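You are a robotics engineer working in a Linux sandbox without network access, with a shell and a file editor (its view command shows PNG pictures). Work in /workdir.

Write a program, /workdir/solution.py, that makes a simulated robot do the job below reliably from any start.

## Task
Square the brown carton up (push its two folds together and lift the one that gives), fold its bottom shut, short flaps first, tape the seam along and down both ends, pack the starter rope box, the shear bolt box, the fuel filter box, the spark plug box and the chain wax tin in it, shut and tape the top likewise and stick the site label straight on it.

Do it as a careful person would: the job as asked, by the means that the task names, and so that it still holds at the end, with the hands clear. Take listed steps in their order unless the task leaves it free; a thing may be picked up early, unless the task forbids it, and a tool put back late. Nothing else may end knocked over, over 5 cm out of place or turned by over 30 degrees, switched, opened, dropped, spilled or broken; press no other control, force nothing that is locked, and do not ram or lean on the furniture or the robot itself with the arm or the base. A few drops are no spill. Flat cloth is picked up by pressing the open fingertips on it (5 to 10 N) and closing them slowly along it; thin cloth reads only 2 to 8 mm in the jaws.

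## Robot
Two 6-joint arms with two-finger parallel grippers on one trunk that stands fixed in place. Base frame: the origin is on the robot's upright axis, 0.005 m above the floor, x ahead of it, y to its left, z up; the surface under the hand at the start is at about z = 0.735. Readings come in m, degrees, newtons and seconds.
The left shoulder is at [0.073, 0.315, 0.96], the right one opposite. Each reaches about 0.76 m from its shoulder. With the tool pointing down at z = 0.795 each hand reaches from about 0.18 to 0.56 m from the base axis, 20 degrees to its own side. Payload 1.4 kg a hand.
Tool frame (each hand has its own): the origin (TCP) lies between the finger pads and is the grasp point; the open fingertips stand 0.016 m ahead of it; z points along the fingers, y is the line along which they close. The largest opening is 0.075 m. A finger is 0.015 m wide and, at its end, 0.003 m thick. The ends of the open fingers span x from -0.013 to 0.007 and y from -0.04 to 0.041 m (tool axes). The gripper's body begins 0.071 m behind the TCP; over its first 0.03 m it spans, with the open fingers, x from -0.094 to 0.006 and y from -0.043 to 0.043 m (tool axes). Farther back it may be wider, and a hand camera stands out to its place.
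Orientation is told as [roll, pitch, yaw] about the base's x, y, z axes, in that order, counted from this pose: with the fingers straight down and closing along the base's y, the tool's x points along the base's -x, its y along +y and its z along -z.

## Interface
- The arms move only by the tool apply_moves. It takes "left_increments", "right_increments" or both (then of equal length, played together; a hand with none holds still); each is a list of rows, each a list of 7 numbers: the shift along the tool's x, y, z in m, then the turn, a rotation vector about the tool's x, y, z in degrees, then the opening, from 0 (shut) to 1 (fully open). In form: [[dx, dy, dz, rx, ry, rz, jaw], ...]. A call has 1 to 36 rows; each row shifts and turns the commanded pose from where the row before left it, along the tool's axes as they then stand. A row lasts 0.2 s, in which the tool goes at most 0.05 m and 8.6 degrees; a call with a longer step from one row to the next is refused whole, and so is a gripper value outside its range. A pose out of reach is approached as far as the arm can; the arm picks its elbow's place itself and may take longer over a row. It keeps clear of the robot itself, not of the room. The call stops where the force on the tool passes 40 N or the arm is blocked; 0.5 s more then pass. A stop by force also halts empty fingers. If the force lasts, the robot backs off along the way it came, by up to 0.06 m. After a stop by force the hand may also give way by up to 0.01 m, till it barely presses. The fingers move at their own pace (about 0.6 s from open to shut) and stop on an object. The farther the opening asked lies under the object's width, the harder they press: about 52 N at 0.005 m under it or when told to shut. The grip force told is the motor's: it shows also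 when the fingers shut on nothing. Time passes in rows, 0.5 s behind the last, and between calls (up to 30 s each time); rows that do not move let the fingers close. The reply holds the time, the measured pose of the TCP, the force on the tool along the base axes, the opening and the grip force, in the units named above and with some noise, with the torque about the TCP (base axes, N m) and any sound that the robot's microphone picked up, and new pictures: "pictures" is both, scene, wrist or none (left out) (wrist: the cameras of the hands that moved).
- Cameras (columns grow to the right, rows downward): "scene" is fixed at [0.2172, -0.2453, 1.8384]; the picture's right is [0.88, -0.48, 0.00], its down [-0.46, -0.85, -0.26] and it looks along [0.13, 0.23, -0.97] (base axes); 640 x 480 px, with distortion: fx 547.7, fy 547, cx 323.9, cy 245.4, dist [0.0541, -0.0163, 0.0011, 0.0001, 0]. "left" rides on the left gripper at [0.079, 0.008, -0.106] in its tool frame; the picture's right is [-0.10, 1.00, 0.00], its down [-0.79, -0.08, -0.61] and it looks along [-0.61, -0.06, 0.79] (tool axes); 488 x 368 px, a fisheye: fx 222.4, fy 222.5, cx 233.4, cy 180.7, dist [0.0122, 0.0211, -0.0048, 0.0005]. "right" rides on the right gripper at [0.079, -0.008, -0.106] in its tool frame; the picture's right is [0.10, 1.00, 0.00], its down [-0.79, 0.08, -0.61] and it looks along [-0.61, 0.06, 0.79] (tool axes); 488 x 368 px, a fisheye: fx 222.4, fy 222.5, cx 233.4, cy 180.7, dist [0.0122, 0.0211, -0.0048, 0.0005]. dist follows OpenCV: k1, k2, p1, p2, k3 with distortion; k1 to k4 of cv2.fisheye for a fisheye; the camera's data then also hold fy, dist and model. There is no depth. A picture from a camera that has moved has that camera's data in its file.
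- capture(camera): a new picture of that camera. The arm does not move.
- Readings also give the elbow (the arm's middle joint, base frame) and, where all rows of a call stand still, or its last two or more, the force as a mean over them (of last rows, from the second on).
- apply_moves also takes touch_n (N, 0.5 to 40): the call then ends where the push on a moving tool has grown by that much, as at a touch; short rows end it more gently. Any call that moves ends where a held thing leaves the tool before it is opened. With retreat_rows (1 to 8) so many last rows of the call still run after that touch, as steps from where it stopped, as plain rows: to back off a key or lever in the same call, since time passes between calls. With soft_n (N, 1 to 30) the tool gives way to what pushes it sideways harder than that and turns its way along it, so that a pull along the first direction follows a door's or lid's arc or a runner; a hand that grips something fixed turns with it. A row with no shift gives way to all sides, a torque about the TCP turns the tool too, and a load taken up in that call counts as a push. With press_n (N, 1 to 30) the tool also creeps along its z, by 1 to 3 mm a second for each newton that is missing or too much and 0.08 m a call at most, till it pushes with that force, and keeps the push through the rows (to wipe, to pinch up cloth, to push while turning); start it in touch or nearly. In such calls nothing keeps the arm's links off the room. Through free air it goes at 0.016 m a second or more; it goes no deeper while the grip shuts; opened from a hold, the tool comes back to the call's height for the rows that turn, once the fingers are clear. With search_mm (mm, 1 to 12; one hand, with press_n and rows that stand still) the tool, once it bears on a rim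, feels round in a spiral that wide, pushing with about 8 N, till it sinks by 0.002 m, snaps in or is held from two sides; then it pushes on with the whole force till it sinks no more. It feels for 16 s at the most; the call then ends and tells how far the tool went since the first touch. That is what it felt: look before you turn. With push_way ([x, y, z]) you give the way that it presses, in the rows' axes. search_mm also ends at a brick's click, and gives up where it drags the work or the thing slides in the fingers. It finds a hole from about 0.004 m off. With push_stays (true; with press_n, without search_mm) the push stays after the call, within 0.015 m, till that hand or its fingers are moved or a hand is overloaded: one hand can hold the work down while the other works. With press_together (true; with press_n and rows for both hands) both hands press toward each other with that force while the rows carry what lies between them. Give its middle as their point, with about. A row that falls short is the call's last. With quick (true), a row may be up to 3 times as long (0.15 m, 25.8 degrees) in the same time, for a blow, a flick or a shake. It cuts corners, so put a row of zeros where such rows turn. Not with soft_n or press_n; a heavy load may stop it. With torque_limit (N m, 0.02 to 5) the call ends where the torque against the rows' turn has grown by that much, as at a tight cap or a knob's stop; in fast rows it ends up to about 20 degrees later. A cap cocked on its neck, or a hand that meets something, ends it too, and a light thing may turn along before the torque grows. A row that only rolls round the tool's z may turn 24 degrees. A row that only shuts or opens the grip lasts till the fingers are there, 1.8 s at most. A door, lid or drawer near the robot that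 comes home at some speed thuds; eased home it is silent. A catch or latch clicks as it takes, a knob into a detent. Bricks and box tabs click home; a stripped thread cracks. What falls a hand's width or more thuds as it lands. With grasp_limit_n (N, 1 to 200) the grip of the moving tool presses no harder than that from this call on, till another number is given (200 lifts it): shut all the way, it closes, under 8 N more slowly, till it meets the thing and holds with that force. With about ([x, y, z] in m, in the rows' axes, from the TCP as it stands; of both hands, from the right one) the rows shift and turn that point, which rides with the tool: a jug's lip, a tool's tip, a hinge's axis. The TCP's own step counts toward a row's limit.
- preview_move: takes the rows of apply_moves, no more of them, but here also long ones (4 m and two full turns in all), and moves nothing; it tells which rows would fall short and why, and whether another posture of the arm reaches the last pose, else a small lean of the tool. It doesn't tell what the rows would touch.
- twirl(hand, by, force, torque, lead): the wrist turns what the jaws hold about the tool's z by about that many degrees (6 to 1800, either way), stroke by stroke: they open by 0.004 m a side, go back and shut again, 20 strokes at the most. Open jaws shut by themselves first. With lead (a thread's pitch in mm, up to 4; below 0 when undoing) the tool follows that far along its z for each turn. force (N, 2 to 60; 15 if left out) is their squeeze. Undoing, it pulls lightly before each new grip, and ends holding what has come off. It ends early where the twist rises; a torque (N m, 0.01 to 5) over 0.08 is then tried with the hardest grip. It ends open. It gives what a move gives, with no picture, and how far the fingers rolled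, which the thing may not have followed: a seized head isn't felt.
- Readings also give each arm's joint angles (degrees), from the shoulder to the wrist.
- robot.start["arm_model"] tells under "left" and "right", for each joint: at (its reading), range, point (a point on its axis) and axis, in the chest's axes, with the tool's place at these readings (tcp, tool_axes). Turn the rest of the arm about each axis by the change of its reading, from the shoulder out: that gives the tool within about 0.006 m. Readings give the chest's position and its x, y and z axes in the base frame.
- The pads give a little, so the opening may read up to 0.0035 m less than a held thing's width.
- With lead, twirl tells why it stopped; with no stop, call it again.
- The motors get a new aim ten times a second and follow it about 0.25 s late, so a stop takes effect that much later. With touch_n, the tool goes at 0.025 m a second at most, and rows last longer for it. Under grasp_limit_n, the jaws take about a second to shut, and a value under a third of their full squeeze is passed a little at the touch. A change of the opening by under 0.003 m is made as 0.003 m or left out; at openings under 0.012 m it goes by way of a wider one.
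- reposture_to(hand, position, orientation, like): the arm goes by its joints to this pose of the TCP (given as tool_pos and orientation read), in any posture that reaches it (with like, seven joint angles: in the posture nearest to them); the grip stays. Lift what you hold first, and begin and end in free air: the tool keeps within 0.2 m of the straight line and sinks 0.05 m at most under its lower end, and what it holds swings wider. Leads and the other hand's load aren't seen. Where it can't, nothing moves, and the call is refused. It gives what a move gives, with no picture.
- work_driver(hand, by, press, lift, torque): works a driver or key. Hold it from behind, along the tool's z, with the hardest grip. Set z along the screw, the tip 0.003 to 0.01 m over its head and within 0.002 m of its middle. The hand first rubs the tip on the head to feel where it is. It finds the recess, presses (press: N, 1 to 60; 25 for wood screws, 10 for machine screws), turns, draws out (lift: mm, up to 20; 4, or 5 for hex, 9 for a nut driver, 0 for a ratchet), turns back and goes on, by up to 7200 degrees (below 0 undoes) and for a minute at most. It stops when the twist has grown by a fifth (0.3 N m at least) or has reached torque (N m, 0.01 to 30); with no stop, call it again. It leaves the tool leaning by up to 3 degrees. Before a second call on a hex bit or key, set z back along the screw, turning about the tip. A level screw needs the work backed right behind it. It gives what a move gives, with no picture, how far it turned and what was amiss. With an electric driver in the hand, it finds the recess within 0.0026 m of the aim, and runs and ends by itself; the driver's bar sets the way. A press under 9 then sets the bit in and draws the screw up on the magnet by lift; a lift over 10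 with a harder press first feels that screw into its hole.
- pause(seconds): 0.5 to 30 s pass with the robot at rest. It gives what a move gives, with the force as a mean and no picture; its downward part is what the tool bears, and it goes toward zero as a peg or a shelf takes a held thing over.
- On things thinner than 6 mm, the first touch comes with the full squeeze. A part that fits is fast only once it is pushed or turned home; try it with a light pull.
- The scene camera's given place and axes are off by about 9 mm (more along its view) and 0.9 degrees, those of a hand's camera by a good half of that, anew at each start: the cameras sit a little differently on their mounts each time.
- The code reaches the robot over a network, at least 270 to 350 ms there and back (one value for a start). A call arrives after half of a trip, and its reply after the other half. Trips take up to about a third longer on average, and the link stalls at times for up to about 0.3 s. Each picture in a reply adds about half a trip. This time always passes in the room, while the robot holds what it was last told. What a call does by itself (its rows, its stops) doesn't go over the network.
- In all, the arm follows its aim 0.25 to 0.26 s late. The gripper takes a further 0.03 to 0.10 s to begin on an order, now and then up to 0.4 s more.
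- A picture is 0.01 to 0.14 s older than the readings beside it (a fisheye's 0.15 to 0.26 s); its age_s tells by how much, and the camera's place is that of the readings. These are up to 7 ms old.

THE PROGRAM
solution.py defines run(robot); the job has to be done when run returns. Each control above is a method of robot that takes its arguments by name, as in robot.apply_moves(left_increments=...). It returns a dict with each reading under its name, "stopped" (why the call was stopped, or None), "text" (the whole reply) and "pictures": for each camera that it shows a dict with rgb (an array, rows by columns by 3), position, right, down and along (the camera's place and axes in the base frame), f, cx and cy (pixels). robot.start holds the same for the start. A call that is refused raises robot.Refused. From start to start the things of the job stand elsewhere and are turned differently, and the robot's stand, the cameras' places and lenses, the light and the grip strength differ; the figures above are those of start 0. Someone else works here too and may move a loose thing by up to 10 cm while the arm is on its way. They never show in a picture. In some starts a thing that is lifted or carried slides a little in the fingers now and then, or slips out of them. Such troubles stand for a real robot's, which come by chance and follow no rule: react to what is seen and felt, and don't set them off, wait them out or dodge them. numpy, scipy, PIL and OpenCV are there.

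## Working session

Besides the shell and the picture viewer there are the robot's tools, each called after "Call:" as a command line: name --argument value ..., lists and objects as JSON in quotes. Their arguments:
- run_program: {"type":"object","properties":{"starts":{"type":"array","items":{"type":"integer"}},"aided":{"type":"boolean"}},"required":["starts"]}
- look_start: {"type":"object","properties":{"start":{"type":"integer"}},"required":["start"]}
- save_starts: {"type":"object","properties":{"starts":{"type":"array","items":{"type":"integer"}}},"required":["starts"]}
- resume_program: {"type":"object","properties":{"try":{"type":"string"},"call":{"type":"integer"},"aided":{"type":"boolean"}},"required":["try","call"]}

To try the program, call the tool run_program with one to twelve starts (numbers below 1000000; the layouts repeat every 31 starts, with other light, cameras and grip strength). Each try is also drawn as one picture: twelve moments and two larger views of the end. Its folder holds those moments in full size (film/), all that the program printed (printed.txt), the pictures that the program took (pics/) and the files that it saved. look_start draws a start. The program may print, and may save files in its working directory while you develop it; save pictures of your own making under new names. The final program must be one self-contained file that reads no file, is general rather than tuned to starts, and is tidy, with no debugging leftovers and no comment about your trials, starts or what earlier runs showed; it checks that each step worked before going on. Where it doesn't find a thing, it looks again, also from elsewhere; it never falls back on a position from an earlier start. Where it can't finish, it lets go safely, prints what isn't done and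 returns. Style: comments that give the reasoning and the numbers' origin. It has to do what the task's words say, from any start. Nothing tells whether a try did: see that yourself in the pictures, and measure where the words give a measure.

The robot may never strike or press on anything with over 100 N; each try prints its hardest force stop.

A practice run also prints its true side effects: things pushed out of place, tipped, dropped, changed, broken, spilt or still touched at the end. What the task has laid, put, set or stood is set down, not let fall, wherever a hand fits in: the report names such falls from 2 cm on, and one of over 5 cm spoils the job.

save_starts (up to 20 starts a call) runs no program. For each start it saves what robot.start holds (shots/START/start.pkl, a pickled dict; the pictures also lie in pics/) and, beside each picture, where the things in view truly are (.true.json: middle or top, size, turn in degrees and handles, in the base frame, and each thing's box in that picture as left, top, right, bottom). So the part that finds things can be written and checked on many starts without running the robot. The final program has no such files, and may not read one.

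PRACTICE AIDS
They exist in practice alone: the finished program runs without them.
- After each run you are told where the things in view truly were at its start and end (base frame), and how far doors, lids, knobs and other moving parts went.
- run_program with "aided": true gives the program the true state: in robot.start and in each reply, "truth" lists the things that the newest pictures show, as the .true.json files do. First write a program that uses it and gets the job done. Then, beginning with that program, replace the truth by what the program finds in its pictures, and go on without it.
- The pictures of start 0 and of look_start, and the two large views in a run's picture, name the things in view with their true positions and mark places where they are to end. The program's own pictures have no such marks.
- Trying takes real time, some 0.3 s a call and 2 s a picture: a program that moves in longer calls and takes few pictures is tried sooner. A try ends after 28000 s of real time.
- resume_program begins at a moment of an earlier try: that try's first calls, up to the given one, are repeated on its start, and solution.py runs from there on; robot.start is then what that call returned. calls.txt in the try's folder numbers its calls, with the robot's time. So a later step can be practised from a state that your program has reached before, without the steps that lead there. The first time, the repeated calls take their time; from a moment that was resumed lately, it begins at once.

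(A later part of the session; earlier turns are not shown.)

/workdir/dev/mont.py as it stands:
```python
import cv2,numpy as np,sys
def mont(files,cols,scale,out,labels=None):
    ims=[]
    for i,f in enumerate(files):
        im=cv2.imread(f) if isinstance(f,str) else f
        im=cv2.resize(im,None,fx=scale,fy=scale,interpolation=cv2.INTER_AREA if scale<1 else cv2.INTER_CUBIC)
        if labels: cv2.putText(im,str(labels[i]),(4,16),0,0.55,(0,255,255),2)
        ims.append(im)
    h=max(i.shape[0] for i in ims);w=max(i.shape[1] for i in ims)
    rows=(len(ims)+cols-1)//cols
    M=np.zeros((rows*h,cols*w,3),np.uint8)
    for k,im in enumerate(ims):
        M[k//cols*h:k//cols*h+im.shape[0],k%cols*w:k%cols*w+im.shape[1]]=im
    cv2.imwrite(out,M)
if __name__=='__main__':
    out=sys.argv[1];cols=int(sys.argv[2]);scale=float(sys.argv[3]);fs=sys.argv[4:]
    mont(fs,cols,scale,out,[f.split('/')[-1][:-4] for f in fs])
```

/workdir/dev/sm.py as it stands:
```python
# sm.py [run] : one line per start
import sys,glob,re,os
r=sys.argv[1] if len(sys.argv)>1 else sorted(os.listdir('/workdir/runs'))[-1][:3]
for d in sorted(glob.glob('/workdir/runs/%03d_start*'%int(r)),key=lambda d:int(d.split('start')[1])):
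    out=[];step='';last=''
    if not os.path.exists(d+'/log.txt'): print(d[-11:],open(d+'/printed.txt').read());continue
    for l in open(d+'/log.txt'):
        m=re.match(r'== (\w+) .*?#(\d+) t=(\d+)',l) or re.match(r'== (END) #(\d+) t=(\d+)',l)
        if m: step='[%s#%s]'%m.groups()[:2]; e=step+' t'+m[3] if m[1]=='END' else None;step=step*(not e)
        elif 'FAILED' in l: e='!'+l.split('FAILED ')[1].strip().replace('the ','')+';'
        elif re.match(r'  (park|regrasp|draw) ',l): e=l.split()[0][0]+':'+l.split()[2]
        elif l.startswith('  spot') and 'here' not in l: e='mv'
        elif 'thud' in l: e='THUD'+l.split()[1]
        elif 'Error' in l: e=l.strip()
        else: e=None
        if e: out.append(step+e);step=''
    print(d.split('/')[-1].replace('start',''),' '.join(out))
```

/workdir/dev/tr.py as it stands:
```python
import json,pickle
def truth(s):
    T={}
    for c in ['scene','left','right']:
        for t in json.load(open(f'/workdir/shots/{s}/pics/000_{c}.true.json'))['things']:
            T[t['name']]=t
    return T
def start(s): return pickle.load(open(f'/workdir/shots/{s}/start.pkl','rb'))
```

```bash
cd /workdir && cat src/j_spots.py src/z_run.py
```

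```text
# ---------------------------------------------------------------- moving the carton

# Each piece of work wants the carton at a spot of its own: with its long side pointing away from
# the robot, or across. A need is an arm's choice of paths for that work, in the carton's frame.
LENGTHWISE, CROSSWISE = 0, -90
Need = namedtuple("Need", "arm options load", defaults=(Load(),))
ENOUGH = 0.008
MOVE_COST = 0.01  # so much more room is worth moving the carton for


def turned_to(pose, yaw, period=180):
    """Of the poses that differ by half turns, or by quarter turns, the one nearest to a yaw."""
    return pose @ turn(Z, period * round((yaw - yaw_of(pose)) / period))


def ahead(pose):
    return turned_to(pose, 0, 90)


def options_at(spot, need):
    return [(cost, carried(spot, path)) for cost, path in need.options]


def room_at(spot, needs, blocks):
    spare = AMPLE
    for need in needs:
        if spare > 0:
            spare = min(spare, best_room(need.arm, options_at(spot, need), blocks, need.load))
    return spare


def with_later(spare, spot, later, blocks):
    """Needs that could be met elsewhere count only once there is enough room for the others."""
    return min(spare, max(room_at(spot, later, blocks), 0) + ENOUGH) if spare > ENOUGH else spare


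def make_way(bench, keep_out, spot=np.eye(4), needs=(), things=None):
    """Put aside the loose things that lie in some blocks or leave no room for some needs."""
    staying = bench.fixtures()
    swept = [each for need in needs for each in swept_by(
        need.arm, best_path(need.arm, options_at(spot, need), staying, need.load) or [], need.load)]
    least = min(room_at(spot, needs, staying), ENOUGH)
    for thing in things or bench.loose:
        if thing.pose is None:
            continue
        if (distance_to(keep_out, balls_on(thing.blocks())) < ENOUGH
                or room_at(spot, needs, staying + thing.blocks()) < least):
            LOG('  park', thing.name)
            persist(put, bench, thing, parking_places(bench, thing, keep_out + swept))
        staying += thing.blocks()


def hull(carton, pose, margin):
    at, half = block(*carton.boxes[0], pose)
    return at, half + margin


def standing_room(bench, carton, poses, keep_free=(), overhang=0.02):
    """The room round the carton at each of some poses; it may overhang the table by a little."""
    around = moved(np.array(poses), balls_on([block(*carton.boxes[0])]))
    return np.minimum(distance_to([*bench.fixtures(), *keep_free], around) - 0.005,
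                      bench.on_table(around).min(1) + overhang)


def spots_for(bench, carton, yaw, keep_free=()):
    """Where the carton can stand. A spot costs more the farther off and the tighter it is, and for
    each loose thing that lies there."""
    spots = np.array([placed(x, y, 0, yaw + turned) for x in np.arange(0.28, 0.57, 0.02)
                      for y in np.arange(-0.3, 0.31, 0.025) for turned in range(-36, 37, 6)])
    spare = standing_room(bench, carton, spots, keep_free)
    spots, spare = spots[spare > 0.005], spare[spare > 0.005]
    costs = (np.maximum(AMPLE - spare, 0) + norm((spots - carton.pose)[:, :3, 3]) / 60
             + np.abs(wrap(yaw_of(spots) - yaw)) / 3e4)
    for thing in bench.loose:
        if thing.pose is not None:
            costs += (0.004 if thing is bench.gun else 0.002) * (distance_to([hull(carton, np.eye(4), 0.05)],
                                          moved(inv(spots), balls_on(thing.blocks()))) < 0)
    return list(zip(costs, spots))


def pinch_flap(bench, arm, path, grip):
    """Go to a path's second aim and shut the jaws on a flap there. Returns the rest of the path."""
    bench.move({arm: path[:2]}, speed=0.08)
    DBG('astride')
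    bench.shut(arm, grip)
    DBG('pinched')
    if not 0.001 < arm.gap < path[1].gap - 0.025:
        bench.move({arm: [path[1]] * 3 + path[:1]}, speed=0.08)
        raise Failed("the fingers missed the flap")
    return path[2:]


def rolling(carton, goal, angles):
    """The frames of the carton's far lower edge as it is tipped over that and drawn to a goal."""
    start = ahead(carton.pose)
    far = apply(inv(start) @ carton.pose, carton.faces)[..., 0].max()
    return np.array([between(start @ shift(far), goal @ shift(-carton.body[2, 3]), np.interp(angle, [15, 75], [0, 1]))
                     @ turn(Y, angle) @ shift(-far) for angle in angles])


def raising_paths(carton, goal, arm):
    """A hand pinches the lying carton's upper flap and swings it up. It cannot come in level, so
    its jaws grip lightly, and close as the flap turns in line with them."""
    edge = shift(-HEIGHT / 2 - FLAP, -SHORT / 2 * cos(carton.corner), 2 * carton.body[2, 3] - CARD / 2)
    angles = np.array([0, 0, 0, 0, 10, 20, 32, 45, 57, 68, 79, 90, 90, 90, 90, 90, 90])
    rolled = rolling(carton, goal, angles) @ edge
    rolled[0] = rolled[0] @ shift(-0.04)
    rolled[2:-5, 2, 3] += 0.004
    rolled[-1, 2, 3] += 0.055
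    for dip in (35, 45, 55):
        askew = np.maximum(dip - angles, 0)
        across = 0.026 * sin(askew) / cos(askew)  # how much of the opening the flap takes up
        frames = rolled @ turn(Y, askew - 90) @ np.array([shift(width / 2) for width in across])
        gaps = [across[0] + 0.037] * 2 + [0] * 11 + [0.04] * 4
        for pitch, along in itertools.product((25, 40, 10, 50), (0, 0.035, -0.035)):
            yield (dip - 35) / 3000 + abs(pitch - 25) / 1e4 + abs(along) / 20, list(map(
                Aim, frames @ hand([0, along, -0.026], -90 * arm.side, pitch), gaps))


def astride(hinge, arm, place, push, pitch, lean, gap):
    """Open jaws that push inward and down with the outer pad; the fingers' shells would slip."""
    return touching(hinge, place * [1, arm.side, 1], turn(X, -arm.side * lean) @ hand(0 * Z, 0, pitch),
                    [0.006, arm.side * gap / 2, TIP], [0, -arm.side * push[0], -push[1]], gap)


def clasping_paths(frames, arm):
    """Both hands hold the carton between their outer pads, just under its upper edges, and take the
    point between them through some frames. Under a squeeze of 9 N the soft wrists would buckle."""
    # How far the pads are out and up from where they hold, and the squeeze.
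    closing = [(0.012, 0.06, 0), (0.012, 0, 0), (0, 0, 0)]
    stages = [*((frames[0], *stage) for stage in closing), *((frame, 0, 0, 5) for frame in frames),
              *((frames[-1], *stage) for stage in closing[::-1])]
    for pitch, lean in itertools.product((15, 28, 3, 40), (48, 57)):
        yield abs(pitch - 15) / 1e4 + (lean - 48) / 3000, [
            astride(frame, arm, np.array([0, SHORT / 2 + CARD + out, up]), (squeeze, -0.1 * squeeze), pitch, lean, OPENING)
            for frame, out, up, squeeze in stages]


def tipping_paths(carton, goal, arm):
    """Lifted by its near upper corner, the standing carton swings under that by its own weight.
    It is then let down over the edge that is lowest."""
    corner = np.array([-LONG / 2 - CARD + 0.022, 0, carton.top[2, 3] + CARD - 0.022])
    start, edge = ahead(carton.pose) @ shift(*corner), goal @ shift(-carton.body[2, 3])
    return clasping_paths([start, start, *(
        edge @ shift(*apply(turn(Y, angle), corner - (LONG / 2 + CARD) * X) + lift * Z)
        for angle, lift in ((54, 0.004), (63, 0.002), (72, 0), (81, 0), (90, -0.002), (90, -0.002)))], arm)


def tipping_needs(bench, carton, goal=None):
    """What each hand has to do to tip the carton, about where it is or toward a goal."""
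    paths_for = tipping_paths if carton.stands else raising_paths
    return [Need(arm, list(paths_for(carton, ahead(carton.pose if goal is None else goal), arm)))
            for arm in bench.arms]


def tip_over(bench, yaw, later=()):
    """Roll the carton a quarter turn away from the robot: both hands lay it down, one raises it."""
    carton, blocks = bench.carton, bench.fixtures()
    tipped = carton.tipped(ahead(carton.pose))
    raising = tipping_needs(bench, tipped.at(np.eye(4)))

    def needs_for(spot, arms):
        return [need for need in tipping_needs(bench, carton, spot) if need.arm in arms]

    def room_for(plan):
        spare = room_at(np.eye(4), needs_for(*plan), blocks)
        if spare > 0 and carton.stands:
            return min(spare, max(room_at(plan[0], [need], blocks) for need in raising))
        return with_later(spare, plan[0], later, blocks)

    plans = [(cost + abs(change[5]) / 1e4, (spot, arms)) for cost, spot in spots_for(bench, tipped, yaw)
             for change in [change_of(ahead(carton.pose), ahead(spot))] if norm(change[:2]) < 0.16 and abs(change[5]) < 25
             for arms in ([bench.arms] if carton.stands else zip(bench.arms))]
    spot, arms = choose(plans, room_for, "tip the carton")
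    LOG('  tip', spot[:2, 3], int(yaw_of(spot)), [arm.name for arm in arms], room_for((spot, arms)))
    make_way(bench, [hull(carton, carton.pose, 0), hull(tipped, spot, 0.025)], needs=needs_for(spot, arms))
    paths = bench.reach_for_carton(lambda arm: needs_for(spot, [arm])[0].options, "tip the carton", arms)
    if not carton.stands:
        paths = {arm: pinch_flap(bench, arm, path, 10) for arm, path in paths.items()}
    try:
        bench.move(paths, speed=0.07)
    except Failed as trouble:
        print(f"While tipping the carton, {trouble}.")
        recover(bench)
    if not bench.carton_became(carton.tipped(ahead(spot))):
        raise Failed("the carton did not tip over")


def way_to(bench, goal):
    """Poses that lead the standing carton to a goal, if need be in a bow round what is fixed."""
    carton, shares = bench.carton, np.linspace(0, 1, 9)
    straight = [between(carton.pose, goal, share) for share in shares]
    ways = [(np.hypot(x, y) / 20, [shift(x * sin(180 * share), y * sin(180 * share)) @ pose
                                   for share, pose in zip(shares, straight)])
            for x, y in itertools.product((0, -0.025, 0.025, -0.05, 0.05), repeat=2)]
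    return rate(ways, lambda way: standing_room(bench, carton, way[1:], overhang=0.07).min() + 0.005).option


def turning_paths(tops, sides):
    """A hand pinches an upright long flap and takes the carton's top through some poses."""
    for side, along, back, pitch in itertools.product(sides, (0, 0.03, -0.03), (0, 180), (25, 10, 40)):
        grasp = hand([along, side * (SHORT + CARD) / 2, 0.04], back, pitch)
        first, last = tops[0] @ grasp, tops[-1] @ grasp
        yield abs(along) / 20 + abs(pitch - 25) / 1e4, [
            Aim(shift(z=0.09) @ first, 0.04), Aim(first, 0.04),
            *(Aim(shift(z=0.004) @ top @ grasp, 0) for top in tops),
            Aim(last, 0), *[Aim(last, 0.04)] * 3, Aim(shift(z=0.08) @ last, 0.04)]


def drag_toward(bench, goal, sides):
    """Take the standing carton by a long flap, as far toward a goal as one grasp will go."""
    carton = bench.carton
    ways = list(filter(None, (way_to(bench, goal @ turn(Z, half)) for half in (0, 180))))

    def best(blocks):
        options = [(cost + abs(change_of(way[0], way[-1])[5]) / 1e4 + extra, (arm, path, way[:count]))
                   for way in ways for count, extra in ((9, 0), (7, 0.01), (5, 0.011), (3, 0.02))
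                   for cost, path in turning_paths([pose @ shift(z=carton.top[2, 3])
                                                    for pose in [carton.pose, *way[1:count]]], sides)
                   for arm in bench.free_arms()]
        return choose(options, lambda option: room(*option[:2], blocks), "turn the carton")

    arm, path, way = best(bench.fixtures())
    ways = [way]
    make_way(bench, [hull(carton, pose, 0.01) for pose in way[1:]] + [hull(carton, goal, 0.02)])
    (arm, path), = bench.reach_for(carton, lambda: dict([best(bench.obstacles(carton))[:2]])).items()
    rest = pinch_flap(bench, arm, path, 30)
    try:
        bench.move({arm: rest}, speed=0.08)
    finally:
        carton.pose = upright(arm.pose @ inv(path[1].pose) @ carton.pose)
    bench.find(carton, bench.look())


def lift_to(bench, goal):
    """Once its long flaps are folded, both hands carry the carton."""
    carton = bench.carton
    way = needed(way_to(bench, turned_to(goal, yaw_of(carton.pose))), "carry the carton")
    make_way(bench, [hull(carton, pose, 0.015) for pose in way[1:]])
    bench.move(bench.reach_for_carton(
        lambda arm: clasping_paths([ahead(pose) @ shift(z=carton.top[2, 3] - 0.014)
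                                    for pose in [carton.pose, *way[1:]]], arm), "carry the carton"), speed=0.06)
    carton.pose = way[-1]
    bench.find(carton, bench.look())


def bring(bench, yaw, needs, later=(), keep_free=()):
    """Get the standing carton to a spot that suits some needs, and if it can later ones too."""
    carton, blocks = bench.carton, bench.fixtures()

    def room_for(spot):
        return with_later(room_at(spot, needs, blocks), spot, later, blocks)

    for moves in range(6):
        here = turned_to(carton.pose, yaw)
        spots = [(cost + MOVE_COST * (1 + moves / 2), spot) for cost, spot in spots_for(bench, carton, yaw, keep_free)]
        if abs(wrap(yaw_of(here) - yaw)) < 42 and standing_room(bench, carton, [here], keep_free)[0] > -0.005:
            spots.append((0, here))
        spot = choose(spots, room_for, "work at the carton")
        LOG('  spot', spot[:2, 3], int(yaw_of(spot)), room_for(spot), 'here' if spot is here else '')
        if spot is here:
            return make_way(bench, [], here, needs)
        for thing in filter(None, [arm.load.thing for arm in bench.arms]):
            put(bench, thing, parking_places(bench, thing, [hull(carton, spot, 0.03)]))
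        sides = [side for side in (1, -1) if carton.flaps[1 + side] < 25]
        if sides:
            drag_toward(bench, spot, sides)
        else:
            lift_to(bench, spot)
    raise Failed("the carton does not get to where the hands can work at it")


# ---------------------------------------------------------------- the job

def stand_up(bench):
    if not bench.carton.stands:
        if bench.carton.corner < SQUARE_ENOUGH:
            square_up(bench)
        tip_over(bench, CROSSWISE, later=flap_needs(bench, FLAP + HEIGHT, True))


def fold_short_flaps(bench):
    bring(bench, CROSSWISE, flap_needs(bench, bench.carton.top[2, 3], True))
    push_flaps(bench, lambda arm: overfolding_paths(ahead(bench.carton.top), arm), fold_flaps(bench), 92)


def fold_long_flaps(bench, last):
    """At a spot that suits the taping too, and if it can what comes after that."""
    height = bench.carton.top[2, 3]
    bring(bench, LENGTHWISE, taping_needs(bench, height) + flap_needs(bench, height, False),
          label_needs(bench, height) if last else tipping_needs(bench, bench.carton.at(np.eye(4)).shut()),
          bench.gun.blocks_at_home() * last)
    fold_flaps(bench)


def turn_over(bench):
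    carton = bench.carton
    if carton.taped and carton.stands:
        bring(bench, LENGTHWISE, tipping_needs(bench, carton.at(np.eye(4))))
        tip_over(bench, LENGTHWISE)
    if not carton.stands:
        tip_over(bench, LENGTHWISE)


def stand_clear(bench):
    for thing in filter(None, [arm.load.thing for arm in bench.arms]):
        put(bench, thing, [(-AMPLE, thing.home), *parking_places(bench, thing)])
    bench.travel({arm: Aim(arm.links(SURVEY[2])[-1], 0.03) for arm in bench.arms})


STEPS = [("look round", Bench.survey),
         ("square the carton up", square_up),
         ("stand it on end", stand_up),
         ("fold the bottom's short flaps", fold_short_flaps),
         ("fold the bottom's long flaps", fold_long_flaps, False),
         ("tape the bottom", tape_seam),
         ("lay the tape gun down", lay_gun_down, True),
         ("turn the carton over", turn_over),
         *((f"pack the {name}", lambda bench, k: pack(bench, bench.goods[k]), k) for k, name in enumerate(GOODS)),
         ("fold the top's short flaps", fold_short_flaps),
         ("fold the top's long flaps", fold_long_flaps, True),
         ("tape the top", tape_seam),
         ("put the tape gun back", lay_gun_down, False),
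         ("lay the label on", lay_label),
         ("press it down", press_label),
         ("take the hands away", stand_clear)]


def run(robot):
    bench = Bench(robot)
    for k, (_, step, *arguments) in enumerate(STEPS):
        try:
            persist(step, bench, *arguments)
        except Failed as trouble:
            print(f"Giving up, since {trouble}. Not done:", "; ".join(name for name, *_ in STEPS[k:]))
            with contextlib.suppress(Failed):
                stand_clear(bench)
            return
```

```bash
cd /workdir && cat src/i_squaring.py src/b_motion.py
```

```text
# ---------------------------------------------------------------- squaring the carton up

# The carton lies on one long wall. Its left fold stays on the table; the right one rises. Shut
# fingertips hardly slide on card or table, so they land first, push only then, and follow the card.
FLAT = LONG + SHORT + CARD
# As the tube goes over to the left it is slid to the right, so that it stays above where it lay.
SLIDE = 0.085
NEARLY_FLAT = 18  # up to this angle the tube opens only under a hard push
SQUARE_ENOUGH = 77  # from here the short flaps push the walls square as they go down
# A crease springs back by some 50 degrees: from 135 to about square. The stages give the corner's
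# angle, the share of the slide, and how hard the right fold is pushed to the left and down.
SQUARING = [(42, 0, 10, 2.8), (55, 0, 7, 2.5), (70, 0, 4.5, 2), (80, 0, 4, 2), (88, 0.4, 3.5, 2),
            (100, 1, 3, 2), (107, 1, 3, 7), (120, 1, 2, 8), *[(145, 1, 1, 9)] * 12, (120, 1, 0, 3), (100, 1, 0, 0)]


def diagonal(corner):
    """From the left fold's hinge to the right one's."""
    return np.array([LONG + SHORT * cos(corner), 0, SHORT * sin(corner)])


def left_fold(pose, corner=2):
    """A frame on the table under the lying carton's left fold, x to the right and y away."""
    return pose @ shift(-diagonal(corner)[0] / 2)


def off(aim, way, force=NO_FORCE):
    """An aim moved some way; it pushes only if a force is given."""
    return Aim(shift(*way) @ aim.pose, aim.gap, force, aim.at)


def touching(frame, place, attitude, point=FINGERTIP, force=NO_FORCE, gap=0.0):
    """The aim that puts a point of the fingers at a place, all told in a frame."""
    return Aim(frame @ shift(*place - apply(attitude, point)) @ attitude, gap, frame[:3, :3] @ force,
               np.array(point))


def squaring_paths(frame, goal, corner, arm):
    """On the flat carton a push has a lever of only 3 mm to open it, and none at all if it bears on
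    the card's outer edges. So each hand pokes its fold with one corner of its tips, tilted such that
    this is as high as the hinge when they stand on the table: 4 mm on the left, 9 mm on the right.
    The right hand is open, so that its other finger can bear down on the tube once it leans over."""
    stages = [(max(angle, corner), between(frame, goal, share), np.array([push, 0, press]))
              for angle, share, push, press in SQUARING]

    def stopping(pitch, lean):
        def at(there, x, z, force=NO_FORCE):
            return touching(there, [x, 0, z], hand(0 * Z, 103, pitch, lean), [0.006, -0.002, TIP], force)
        # The tips stand on the table while the wall is a ramp; later the hand draws back from it.
        x = -0.004 - CARD * sin(corner)
        return [at(frame, x, 0.08), *[at(frame, x, 0.003)] * 2,
                *(at(there, x, 0.003, push[0] * (X - Z) / 2 - 2 * Z) if angle < 80 else
                  at(there, -0.007 - 0.0024 * max(angle - 100, 0), 0.012, push[0] * X * (angle < 110))
                  for angle, there, push in stages), at(goal, -0.04, 0.07)]

    def pushing(pitch, lean):
        gap = 0.017 / sin(lean) / cos(pitch)  # the upper tip is 17 mm higher than the lower one

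        def at(there, angle, x, z=0.0, force=NO_FORCE):
            return touching(there, diagonal(angle) + [x, 0, CARD * (angle < NEARLY_FLAT) + z],
                            hand(0 * Z, 103, pitch, lean), [-0.009, -gap / 2, TIP], force, gap)
        flat = corner < NEARLY_FLAT
        return [at(frame, corner, 0.012, 0.08), at(frame, 2, 0.007) if flat else at(frame, corner, 0.019),
                at(frame, corner, -0.008 * flat),
                *(at(there, angle, 0, 0, -push) for angle, there, push in stages),
                at(goal, 80, 0.03, 0.05)]

    if arm.side > 0:
        paths = [stopping(pitch, -44) for pitch in (20, 10, 30, 40)]
    else:
        paths = [pushing(*tilt) for tilt in ((32, 24), (34, 17), (29, 30))]
    return [(k / 1000, path) for k, path in enumerate(paths)]


def sliding_paths(start, end, arm):
    """A fingertip grips the card about three times as well as the table does."""
    for pitch, out, far in itertools.product((20, 30, 40, 5), (0.15, 0.11), (-0.03, 0.03)):
        def on(frame, height, force=NO_FORCE):
            return touching(frame, [-out * arm.side, far, 0.013 + height], hand(0 * Z, 90, pitch), force=force)
        drag = 1.2 * unit(change_of(start, end)[:3]) - 2 * Z
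        yield abs(pitch - 20) / 1e4 + (0.15 - out) / 50, [
            on(start, 0.09), on(start, 0), on(start, 0, -2 * Z), on(end, 0, drag), on(end, 0), on(end, 0.07)]


def squaring_needs(bench):
    fold = left_fold(np.eye(4))
    return [Need(arm, squaring_paths(fold, fold @ shift(SLIDE), 2, arm)) for arm in bench.arms]


def place_to_square_up(bench):
    """Where the flat carton should lie for both hands to have room at its folds, and one to raise it."""
    carton, blocks, across = bench.carton, bench.fixtures(), turn(Z, CROSSWISE)
    tube = carton.at(left_fold(across) @ shift(SLIDE + LONG / 2))
    tube.corner = 90
    needs = squaring_needs(bench)
    pinches = [Need(arm, [(cost, carried(inv(across), path[:7]))
                          for cost, path in raising_paths(tube, ahead(tube.pose), arm)]) for arm in bench.arms]

    def room_for(pose):
        # The near flaps may hang over the table's edge, but not the walls.
        spare = standing_room(bench, carton, [pose], overhang=0.055)[0] + 0.005
        if spare > 0:
            spare = min(spare, room_at(pose, needs, blocks) - 0.003)
        return min(spare, max(room_at(pose, [need], blocks) for need in pinches)) if spare > 0 else spare

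    changes = itertools.product(np.arange(-5, 6) * 0.02, np.arange(-5, 3) * 0.025, (0, -8, 8))
    return choose([(np.hypot(x, y) / 50 + abs(yaw) / 8000 + 0.004 * bool(x or y or yaw),
                    carton.pose @ placed(x, y, 0, yaw)) for x, y, yaw in changes], room_for,
                  "square the carton up")


def make_room(bench):
    """Put aside what lies round the carton, and slide it to where it can be squared up."""
    carton = bench.carton
    for _ in range(4):
        pose = place_to_square_up(bench)
        LOG('  slide', change_of(carton.pose, pose)[[0, 1, 5]])
        make_way(bench, [hull(carton, pose, -0.003)], pose, squaring_needs(bench))
        if np.allclose(pose, carton.pose):
            return
        bench.move(bench.reach_for_carton(lambda arm: sliding_paths(carton.pose, pose, arm),
                                        "slide the carton"), speed=0.06)
        carton.pose = pose
        bench.find(carton, bench.look())


def break_open(bench, stop, poke):
    """Push the flat carton's folds together and lift the right one. The card first comes up as one
    stiff plate, and gives at 12 to 20 N. Tells whether it did."""
    left, right = bench.arms
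    way = bench.carton.pose[:3, :3]
    bench.move({arm: [arm.aim._replace(force=-3.5 * Z)] for arm in bench.arms})
    poke = off(poke, (right.pose - right.aim.pose)[2, 3] * Z, way @ [-2, 0, -1])
    bench.move({right: [off(poke, 0.015 * way[:, 0]), poke]}, speed=0.02)

    def squeeze(*stages):
        """The left tips bear on the table, whose friction takes half the push."""
        with contextlib.suppress(Failed):  # a jolt, as in bend_over
            bench.move({left: [stop._replace(force=way @ (force * (X - Z) / 2 - 2 * Z)) for _, force in stages],
                        right: [off(poke, way @ (fold - flat), -force * way @ unit(fold))
                                for fold, force in stages]}, speed=0.05)
        return norm(left.tip - right.tip)

    flat = diagonal(bench.carton.corner)
    raised = unit(diagonal(36)) * norm(flat)
    rigid = squeeze((flat, 6), (raised, 7))
    gave = (bench.carton.corner > AJAR  # then it has given before
            or any(squeeze((raised, force)) < rigid - 0.008 for force in range(11, 27, 3)))
    LOG('gave', gave, norm(bench.right.aim.force), STATE(bench))
    if not gave:
        squeeze((raised, 7), (flat, 6), (flat, 0))
    return gave


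def bend_over(bench, paths):
    """As the fold opens under the fingertip, a jolt may stop the call. The tube then stays between
    the hands, which go on from the stage that they have reached."""
    for _ in range(4):
        stage = np.argmin([norm((aim.pose - bench.right.pose)[:3, 3]) for aim in paths[bench.right][:-3]])
        with contextlib.suppress(Failed):
            return bench.move({arm: path[stage:] for arm, path in paths.items()}, speed=0.06)
    raise Failed("the carton jams")


def square_up(bench):
    """Open the tube, and bend it so far past square that it springs back to square."""
    carton = bench.carton
    if carton.corner < NEARLY_FLAT:
        make_room(bench)
    goal = left_fold(carton.pose, carton.corner) @ shift(SLIDE * (carton.corner < 45))
    paths = bench.reach_for_carton(
        lambda arm: squaring_paths(left_fold(carton.pose, carton.corner), goal, carton.corner, arm),
        "square the carton up")
    bench.move({arm: path[:2] for arm, path in paths.items()}, speed=0.06, grasp_limit_n=200)
    flat = carton.corner < NEARLY_FLAT
    if not flat or break_open(bench, *(path[2] for path in paths.values())):
        bend_over(bench, {arm: path[2 + flat:] for arm, path in paths.items()})
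        carton.corner, carton.pose = 85, goal @ shift(diagonal(85)[0] / 2)
    else:
        bench.move({arm: path[1::-1] for arm, path in paths.items()}, speed=0.06)
    bench.find(carton, bench.look())
    if carton.corner < SQUARE_ENOUGH:
        raise Failed("the carton does not stay square")


# ---------------------------------------------------------------- moving the arms

# The joints give like springs (degrees per N m, from 80 and 10 N m per radian), and friction makes
# them trail their command by TRAIL. Unseen by the motors, the links bend by a further 7 % of that
# give and the gears have a little play. All this is fed forward, so that a hand gets to where it
# is sent and pushes there with the force that is asked.
GIVE = np.degrees(1 / np.array([80, 80, 80, 10, 10, 10]))
TRAIL = np.array([0.2, 0.68, 0.6, 0.46, 0.41, 0.37])
BEND, PLAY = 0.07 * GIVE, 0.12
SWEEP = np.array([1.7, 1.7, 1.4, 1, 1, 1])  # how far a degree of each joint moves the hand
NO_FORCE = np.zeros(3)
FINGERTIP = TIP * Z

# Where a hand is to go: the tool's pose, the jaws' gap (None keeps it), the force that it is to
# exert there and the point of the tool frame that exerts it.
Aim = namedtuple("Aim", "pose gap force at", defaults=(None, NO_FORCE, FINGERTIP))
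# What a hand carries: its weight, and its centre of mass, pose and shape in the tool frame.
Load = namedtuple("Load", "thing weight centre seat blocks balls",
                  defaults=(None, 0.0, FINGERTIP, None, (), np.zeros((0, 4))))


class Arm(Chain):
    """One arm: what it was last told, what it reads, and how its readings are off."""

    def __init__(self, name, reply):
        super().__init__(SIDES[name], 0.74)  # good to a centimetre; the survey measures it
        self.name = name
        self.zero_error = np.zeros(6)
        self.heading = np.zeros(6)  # the way each joint last went, from -1 to 1
        self.load = Load()
        self.read(reply)
        self.command, self.astray = self.read_pose, False  # astray: the command is only a guess
        self.mount = inv(self.read_pose) @ camera_pose(reply["pictures"][name])
        self.aim = Aim(self.links(self.read_joints)[-1], OPENING)
        self.grey = None  # the table's colour in this hand's camera
        self.motor_aim = self.read_joints

    def read(self, reply):
        self.read_pose = shift(*reply[self.name + "_tool_pos"])
        turned = Rotation.from_euler("xyz", reply[self.name + "_orientation"], degrees=True)
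        self.read_pose[:3, :3] = turned.as_matrix() * [-1, 1, -1]
        self.read_joints = np.delete(reply[self.name + "_joint angles"], 2)
        self.gap = reply[self.name + "_finger_gap"]
        self.felt = np.array(reply[self.name + "_force"])

    def strain(self, q, aim):
        """The joint torques from load and push, and the joints' unread bending with them."""
        frames = self.links(q)
        outer = (self.torques(frames, apply(frames[-1], aim.at), -aim.force)
                 + self.torques(frames, apply(frames[-1], self.load.centre),
                           -self.load.weight * Z))
        total = outer + self.own_weight(frames)
        # The play is taken up the way the torque goes; an unloaded link lags behind its motor.
        return outer, BEND * total + PLAY * np.tanh(total * GIVE * 9 - self.heading * 2)

    @property
    def joints(self):
        q = self.read_joints + self.zero_error
        return q + self.strain(q, self.aim)[1]

    @property
    def pose(self):
        return self.links(self.joints)[-1]

    @property
    def tip(self):
        return apply(self.pose, FINGERTIP)

    @property
    def miss(self):
        """How far the point that it works with is from its aim."""
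        return apply(self.pose, self.aim.at) - apply(self.aim.pose, self.aim.at)

    def command_for(self, aim):
        q, margin = self.joints_for(aim.pose)
        if margin < -4:  # more than any zero error could make up for
            raise Failed(f"the {self.name} hand cannot reach that far")
        outer, bent = self.strain(q, aim)
        q = q - self.zero_error - GIVE * outer
        self.heading = np.clip(self.heading + (q - self.motor_aim) / 0.12, -1, 1)
        self.motor_aim = q
        # The elbow is kept a little bent: stretched, it could go over to the other side.
        q = np.clip(q - bent + TRAIL * self.heading, JOINT_LOW + [1, 1, 18, 1, 1, 1], JOINT_HIGH - 1)
        return Chain(self.side).links(q)[-1]

    def increment(self, command, gap):
        row = [*change_of(self.command, command).tolist(), float(gap / OPENING)]
        self.command, self.aim = command, self.aim._replace(gap=gap)
        return row


def blend(a, b, share):
    """An aim part of the way from a to b; b's point of action goes along a straight line."""
    at = shift(*b.at)
    return Aim(between(a.pose @ at, b.pose @ at, share) @ inv(at), a.gap if b.gap is None else b.gap,
               a.force + (b.force - a.force) * share, b.at)


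def rows_needed(a, b, step, swing):
    change = change_of(a, b)
    return int(max(norm(change[:3]) / step, norm(change[3:]) / swing) + 0.999)


def in_step(paths, speed, rest):
    """Each arm's aims along its path, in rows of 0.2 s; a turn counts as a shift 0.2 m from its
    axis, and a force builds up by 2 N a row at most."""
    ways = {arm: [arm.aim] for arm in paths}
    for k in range(max(map(len, paths.values())) + rest):
        legs = [(ways[arm][-1], path[min(k, len(path) - 1)]) for arm, path in paths.items()]
        count = max(max(rows_needed(a.pose, b.pose, 0.2 * speed, np.degrees(speed)),
                        int(norm(b.force - a.force) / 2), 1) for a, b in legs)
        for way, (a, b) in zip(ways.values(), legs):
            way += [blend(a, b, (n + 1) / count) for n in range(count)]
    return {arm: way[1:] for arm, way in ways.items()}


def within_limits(rows):
    """Rows of (command, gap) for each arm, with those cut up that are longer than the robot takes."""
    short, last = [], {arm: (arm.command, None) for arm in rows[0]}
    for row in rows:
        parts = max(1, *(rows_needed(last[arm][0], row[arm][0], 0.049, 8.5) for arm in row))
        short += [{arm: (between(last[arm][0], command, (n + 1) / parts), gap)
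                   for arm, (command, gap) in row.items()} for n in range(parts)]
        last = row
    return short


def eased(routes):
    """Joint angles, row by row, along lines from each arm's aim through its route."""
    routes = {arm: np.array([arm.joints_for(arm.aim.pose)[0], *route]) for arm, route in routes.items()}
    along = {arm: np.r_[0, np.cumsum(norm(np.diff(route, axis=0) * SWEEP))]
             for arm, route in routes.items()}
    count = int(max(way[-1] for way in along.values()) / 9) + 4
    shares = np.cumsum(np.minimum(np.minimum(np.arange(count) + 1, count - np.arange(count)), 4))
    return {arm: np.transpose([np.interp(shares / shares[-1] * along[arm][-1], along[arm], column)
                               for column in route.T]) for arm, route in routes.items()}


class Rig:
    """The robot with both its arms."""

    def __init__(self, robot):
        self.robot = robot
        self.left, self.right = self.arms = [Arm(name, robot.start) for name in SIDES]

    def call(self, control, **arguments):
        try:
            reply = getattr(self.robot, control)(**arguments)
        except self.robot.Refused as refusal:
            raise Failed(f"{control} was refused: {refusal}") from refusal
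        for arm in self.arms:
            arm.read(reply)
        return reply

    def move(self, paths, speed=0.12, rest=0, **options):
        """Take arms through their lists of aims, in step with each other, and then stand still
        for some rows. Returns the last reply, with all that was heard on the way."""
        ways, heard = in_step(paths, speed, rest), ""
        rows = within_limits([{arm: (arm.command_for(aim), aim.gap) for arm, aim in zip(ways, aims)}
                              for aims in zip(*ways.values())])
        for first in range(0, len(rows), 36):
            part = {arm.name + "_increments": [arm.increment(*row[arm]) for row in rows[first:first + 36]]
                    for arm in paths}
            reply = self.call("apply_moves", **part, **options)
            heard += str(reply.get("heard") or "")
            if reply["stopped"] or any("out of reach" in key for key in reply):
                self.lose_track(self.arms)
                raise Failed(f"a move ended early ({reply['stopped'] or 'out of reach'})")
        for arm, way in ways.items():
            arm.aim = way[-1]
        return dict(reply, heard=heard)

    def lose_track(self, arms):
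        """After a broken-off call both hands' commands are unknown; going to the pose as read sets
        one. Near the other arm the robot may refuse that."""
        for arm in arms:
            arm.command, arm.astray = arm.read_pose, True
            angles = Rotation.from_matrix(arm.command[:3, :3] * [-1, 1, -1]).as_euler("xyz", degrees=True)
            with contextlib.suppress(Failed):
                self.call("reposture_to", hand=arm.name, position=arm.command[:3, 3].tolist(),
                          orientation=angles.tolist())
                arm.astray = False
            arm.aim = Aim(arm.pose, arm.aim.gap)

    def shut(self, arm, grip):
        """Shut the jaws with some force; the reply may come while they still creep."""
        for _ in range(5):
            before = arm.gap
            self.move({arm: [arm.aim._replace(gap=0)]}, grasp_limit_n=grip)
            if before - arm.gap < 0.001:
                return

    def swing(self, ways, gap=None):
        """Take arms through joint angles, one set of them a row."""
        paths = {arm: [Aim(pose, gap) for pose in arm.links(way)[:, -1]] for arm, way in ways.items()}
        self.lose_track([arm for arm in ways if arm.astray])
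        self.move(paths, speed=0.5)
        if astray := [arm for arm in ways if arm.astray]:
            self.lose_track(astray)
            self.move({arm: paths[arm][-1:] for arm in astray})

    def look(self, arms=None):
        """New views from the hands' cameras. A picture is up to 0.26 s old and the arm trails by
        as much again, so the arms first stand still."""
        arms = arms or self.arms
        reply = self.move({arm: [arm.aim] for arm in arms}, pictures="wrist")
        return [View(reply["pictures"][arm.name], arm, self.arms) for arm in arms]
```

```bash
cd /workdir && python3 dev/sm.py 130; ls runs 2>/dev/null | tail -3; ls | head -30; cat dev/sl.sh; cat dev/env.py | head -120
```

```text
130_32 [1#18]p:rope [4#74]mv [8#140]mv [10#174]mv d:filter r:filter [12#222]mv [14#264]mv [END#358] t1204
130_33 [1#18]p:filter [2#44]!#45 left arm finds no free way; [4#77]mv p:gun [8#153]mv [10#187]mv [12#223]mv [14#265]mv [15#287]!#294 a move ended early (stopped in row 6 (right hand): held thing left tool; commanded pose is now measured one); !#299 there is no room to take tape gun; r:gun !#301 there is no room to take tape gun; r:gun !#303 there is no room to take tape gun; r:gun !#305 there is no room to take tape gun; r:gun !#307 there is no room to take tape gun;
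130_35 [1#18]p:gun !#42 a move ended early (stopped in row 1 (right hand): force on tool passed its limit at 40 N (readings are from after stop); commanded pose is now measured one); [4#76]mv [8#142]mv !#157 a move ended early (stopped in row 5 (left hand): held thing left tool; commanded pose is now measured one); [9#175]!#181 grasp missed shear bolt box; !#185 shear bolt box is not where hands expect it; !#194 a move ended early (stopped in row 5 (left hand): held thing left tool; commanded pose is now measured one); [14#272]mv [END#360] t1217
130_36 [1#18]p:plug !#24 grasp missed spark plug box; !#28 spark plug box is not where hands expect it; p:gun !#48 a move ended early (stopped in row 4 (right hand): held thing left tool; commanded pose is now measured one); [4#102]mv mv [7#161]THUD#174 !#175 a move ended early (stopped in row 13 (left hand): held thing left tool; commanded pose is now measured one); [8#179]mv r:rope !#195 a move ended early (stopped in row 1 (left hand): held thing left tool; commanded pose is now measured one); r:rope [10#235]r:filter [14#305]mv [END#392] t1308
130_37 [1#18]p:filter [2#43]!#51 a move ended early (stopped in row 12 (right hand): held thing left tool; commanded pose is now measured one); !#55 carton did not tip over; !#57 there is no room to tip carton; !#59 there is no room to tip carton; !#61 there is no room to tip carton; !#63 there is no room to tip carton; !#65 there is no room to tip carton;
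130_38 [1#18]p:filter p:plug [4#84]mv [8#150]mv r:rope !#178 left hand cannot reach that far; [10#201]!#207 grasp missed fuel filter box; !#211 fuel filter box is not where hands expect it; [14#273]mv [END#360] t1183
130_40 [1#18]p:gun [4#69]mv [5#91]!#117 tape has not run from end to end in one piece; [8#158]mv d:rope r:rope [10#206]mv p:plug [12#250]mv [14#292]mv [15#314]!#323 a move ended early (stopped in row 6 (right hand): held thing left tool; commanded pose is now measured one); [END#397] t1289
130_42 [1#18]p:filter p:plug [4#79]mv [7#130]!#144 a move ended early (stopped in row 12 (left hand): held thing left tool; commanded pose is now measured one); [8#148]mv !#165 a move ended early (stopped in row 6 (left hand): held thing left tool; commanded pose is now measured one); !#177 a move ended early (stopped in row 8 (left hand): held thing left tool; commanded pose is now measured one); r:rope [12#243]r:wax !#247 grasp missed chain wax tin; r:wax !#253 grasp missed chain wax tin; r:wax !#259 grasp missed chain wax tin; r:wax !#265 grasp missed chain wax tin; r:wax !#271 grasp missed chain wax tin; r:wax !#277 grasp missed chain wax tin;
130_start38
130_start40
130_start42
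dev
pics
runs
shots
solution.py
src
start0
v
# sl.sh RUN_START STEP [width] : the log of one step
d=/workdir/runs/$(echo $1 | sed 's/_/_start/'); awk -v k="$2" '/^== /{p=($2==k)} p' $d/log.txt | sed 's/the commanded pose is now the measured one//; s/ \+/ /g' | cut -c1-${3:-170}
# exec'd by offline scripts: loads src + helpers
import sys,glob,pickle,time,os,json
sys.path.insert(0,'/workdir/dev')
for _f in sorted(glob.glob('/workdir/src/*.py')): exec(compile(open(_f).read(),_f,'exec'))
from tr import truth,start
from mont import mont
np.set_printoptions(precision=3,suppress=True,linewidth=200)
def load_survey(s,cal=True):
    d=glob.glob('/workdir/runs/042_start%d'%s)[0];st,A=pickle.load(open(d+'/survey.pkl','rb'));arms={}
    for n,a in A.items():
        arms[n]=Arm(n,start(s));arms[n].__dict__.update({k:x for k,x in a.items() if k!='shoulder'})
    views=[]
    for x in st:
        v=View.__new__(View);v.__dict__.update(x);v.arm=arms[x['arm']];v.states={arms[n]:q for n,q in x['states'].items()};v.loads={};views.append(v)
    arms=list(arms.values())
    if cal:
        for a,(z,m,sh,cl) in zip(arms,pickle.load(open(d+'/cal.pkl','rb'))): a.zero_error=z;a.mount=m;a.shoulder=shift(*sh-.74*Z);a.cloud=cl-.74*Z
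    for v in views: v.place()
    for a in arms: a.grey=balance([v for v in views if v.arm is a])
    return views,arms,d
def drawpoly(im,v,P,col,k=1,closed=True):
    P=np.asarray(P,float);Q=np.vstack([np.linspace(a,b,8) for a,b in zip(P,np.roll(P,-1,0))]);uv=v.pixels(apply(inv(v.pose),Q))
    cv2.polylines(im,[np.int32(((uv+.5)*k-.5)*16)],True,col,1,cv2.LINE_AA,4)
def big(v,k): return cv2.resize(v.rgb[...,::-1],None,fx=k,fy=k,interpolation=cv2.INTER_CUBIC)

def outline(im,v,faces,col=(255,0,255)):
    cv2.drawContours(im,cv2.findContours(silhouette(v,faces),cv2.RETR_LIST,cv2.CHAIN_APPROX_NONE)[0],-1,col,1)
class FakeRobot:
    class Refused(Exception): pass
    def __init__(s,n): s.start=start(n)
def replay_survey(s):
    views,arms,d=load_survey(s,False);b=Bench(FakeRobot(s));b.left,b.right=b.arms=arms;it=iter(views)
    for v in views:v.maps={}
    b.swing=lambda *a,**k:None;b.look=lambda *a:[next(it),next(it)]
    b.survey();del b.swing,b.look;return b,views
def fake_bench(s):
    f='/workdir/dev/benches/%d.pkl'%s
    if os.path.exists(f):
        b=Bench(FakeRobot(s));thaw(b,f);return b
    b=Bench(FakeRobot(s));T=truth(s);z0=[t for t in T.values() if 'box' in t['name']][0]['foot_top_z'][0]
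    for a in b.arms: a.shoulder=Chain(a.side,z0).shoulder;a.aim=Aim(a.links(SURVEY[-1])[-1],0);a.gap=0
    I=T['brown carton inside'];b.carton.pose=placed(*I['top'][:2],0,I['yaw'])@shift(.075,.045)
    for t in b.things[2:]:
        n=[k for k in T if k.endswith(t.name)]
        if n: t.pose=placed(*T[n[0]]['centre'][:2],t.height,T[n[0]]['yaw']+90*(t is b.label))
    return b
exec(open('/workdir/dev/freeze.py').read())
def LOG(*a): pass
def DBG(*a): pass
def STATE(*a): return ""
CFG={}
def dry(b,verbose=False):
    "make a bench run without a robot: moves succeed at once, things are where expected"
    global gauge,fit,coloured,seam_is_covered
    b.rows=0
    for t in b.loose:
        if t.arm is None: t.arm=b.right if t is b.gun or t.round else b.left
    def call(control,**k):
        b.rows+=max([len(v) for n,v in k.items() if n.endswith('increments')]+[0])+4;G.n+=1
        for a in b.arms:
            q=a.joints_for(shift(*.02*unit(a.aim.force)*(norm(a.aim.force)>18))@a.aim.pose)[0];a.read_joints=q-a.zero_error-a.strain(q,a.aim)[1]
            if a.aim.gap>0 or not a.load.blocks: a.gap=a.aim.gap
            if 'grasp_limit_n' in k and a.name+'_increments' in k and a.aim.gap==0:
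                t=min([t for t in b.things if t.pose is not None],key=lambda t:distance_to(t.blocks(),np.r_[a.tip,0][None]));a.gap=getattr(t,'width',.003)
        return {'stopped':None,'heard':''}
    def move(paths,speed=.12,rest=0,**k):
        r=Rig.move(b,paths,speed,rest,**k);G.n-=1;b.rows-=4;call('',**k,**{a.name+'_increments':[] for a in paths});f=sys._getframe(1)
        return dict(r,heard='rip rip'+' snap'*('cut' in (f.f_locals.get('part'),f.f_back.f_locals.get('part'))))
    b.move=move;b.call=call;b.look=lambda *a:[None]
    Thing.refit=lambda *a,**k:True;Thing.best_fit=lambda *a:Fit(0,1,1,1);gauge=lambda *a:None;coloured=lambda *a:-1;seam_is_covered=lambda *a:True;fit=lambda *a:Fit(np.zeros(4),1,999,0)
    return b
def load_views(run,*ns,state=None):
    d=glob.glob('/workdir/runs/%03d_start%s'%tuple(map(int,run.split('_'))))[0];b=Bench(FakeRobot(0));thaw(b,d+'/'+state+'.pkl' if state else sorted(glob.glob(d+'/state*.pkl'))[-1]);arms={a.name:a for a in b.arms};out=[]
    for n in ns:
        for f in sorted(glob.glob(d+'/views/%03d_[lr]*.pkl'%n)):
            x=pickle.load(open(f,'rb'));v=View.__new__(View);v.__dict__.update(x);v.arm=arms[x['arm']];v.states={arms[k]:q for k,q in x['states'].items()};v.loads={arms[k]:Load(None,*q) for k,q in x.get('loads',{}).items()};v.place();out.append(v)
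    return b,out
def topview(b,extra=(),k=330):
    im=np.full((int(.95*k),int(1.6*k),3),40,np.uint8)
    def px(P): P=np.asarray(P);return np.int32(np.c_[(.85-P[:,1])*k,(.95-P[:,0])*k])
    def hull(bl): return cv2.convexHull(px(apply(bl[0],np.array(list(itertools.product((-1,1),repeat=3)))*bl[1])))
    if b.table is not None: cv2.fillPoly(im,[px(apply(b.table,TABLE_TOP[0]))],(110,110,110))
    C=dict(white=(230,230,230),card=(100,150,190),gun=(60,60,220),blue=(255,80,0),red=(0,0,255),green=(0,200,0),yellow=(0,230,230),orange=(0,130,255))
    for t in b.things:
        for bl in t.blocks(): cv2.fillPoly(im,[hull(bl)],C[t.colour])
    for bl in list(extra)+CHEST: cv2.polylines(im,[hull(bl)],True,(255,0,255),1)
    return im
def state(run,k):
    d=glob.glob('/workdir/runs/%03d_start%s'%tuple(map(int,run.split('_'))))[0];b=Bench(FakeRobot(0));thaw(b,d+('/state%02d.pkl'%k if k!='f' else '/fail.pkl'));return b
def watch(b):
    "dry bench that prints the least distance between the arms in two-handed moves"
    m=b.move
    def mv(paths,speed=.12,**k):
        if speed<.2 and max(map(len,paths.values()))>1:
            P={a:paths.get(a,[a.aim]) for a in b.arms};n=max(map(len,P.values()));d=[]
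            for i in range(n):
                l,r=(P[a][min(i,len(P[a])-1)] for a in b.arms);A,B=(arm_balls(a.links(a.joints_for(x.pose)[0]),x.gap or 0,a.load) for a,x in zip(b.arms,(l,r)))
                d.append((norm(A[:,None,:3]-B[:,:3])-A[:,3:]-B[:,3]).min())
            if min(d)<.005: print('   arms apart',np.round(np.array(d)*1e3).astype(int))
        return m(paths,speed,**k)
    b.move=mv;return b
def TRUE(*a): return ""
class G: n=0;seen={};truth={}
def INSIDE(*a): return ""
def apart(b,l,r,ld=Load(),who=False):
    A,B=(arm_balls(a.links(a.joints_for(x.pose)[0]),x.gap or 0,L) for a,x,L in zip(b.arms,(l,r),(Load(),ld)));D=norm(A[:,None,:3]-B[:,:3])-A[:,3:]-B[:,3]
    i,j=np.unravel_index(D.argmin(),D.shape)
    return (int(D.min()*1e3),A[i,3],B[j,3]) if who else int(D.min()*1e3)
def scene_px(p,P):
    R=np.array([p['right'],p['down'],p['along']]);q=(np.asarray(P,float)-p['position'])@R.T;u=q[...,:2]/q[...,2:];r=np.minimum((u**2).sum(-1,keepdims=True),1)
    return u*(1+p['dist'][0]*r+p['dist'][1]*r*r)*[p['f'],p['fy']]+[p['cx'],p['cy']]
def scene_overlay(s,b):
    p=start(s)['pictures']['scene'];im=np.ascontiguousarray(p['rgb'][...,::-1]);z=(.96-b.left.shoulder[2,3])*Z
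    for F in (apply(b.table,TABLE_TOP),apply(b.leaflet.pose,LEAFLET_SHEET)): cv2.polylines(im,[np.int32(scene_px(p,rims(F)[0]+z))],True,(255,0,255),2)
    return im
def sent(a,x):
    q=a.joints_for(x.pose)[0];return x._replace(pose=a.links(q+GIVE*a.torques(a.links(q),apply(x.pose,x.at),x.force))[-1])
```

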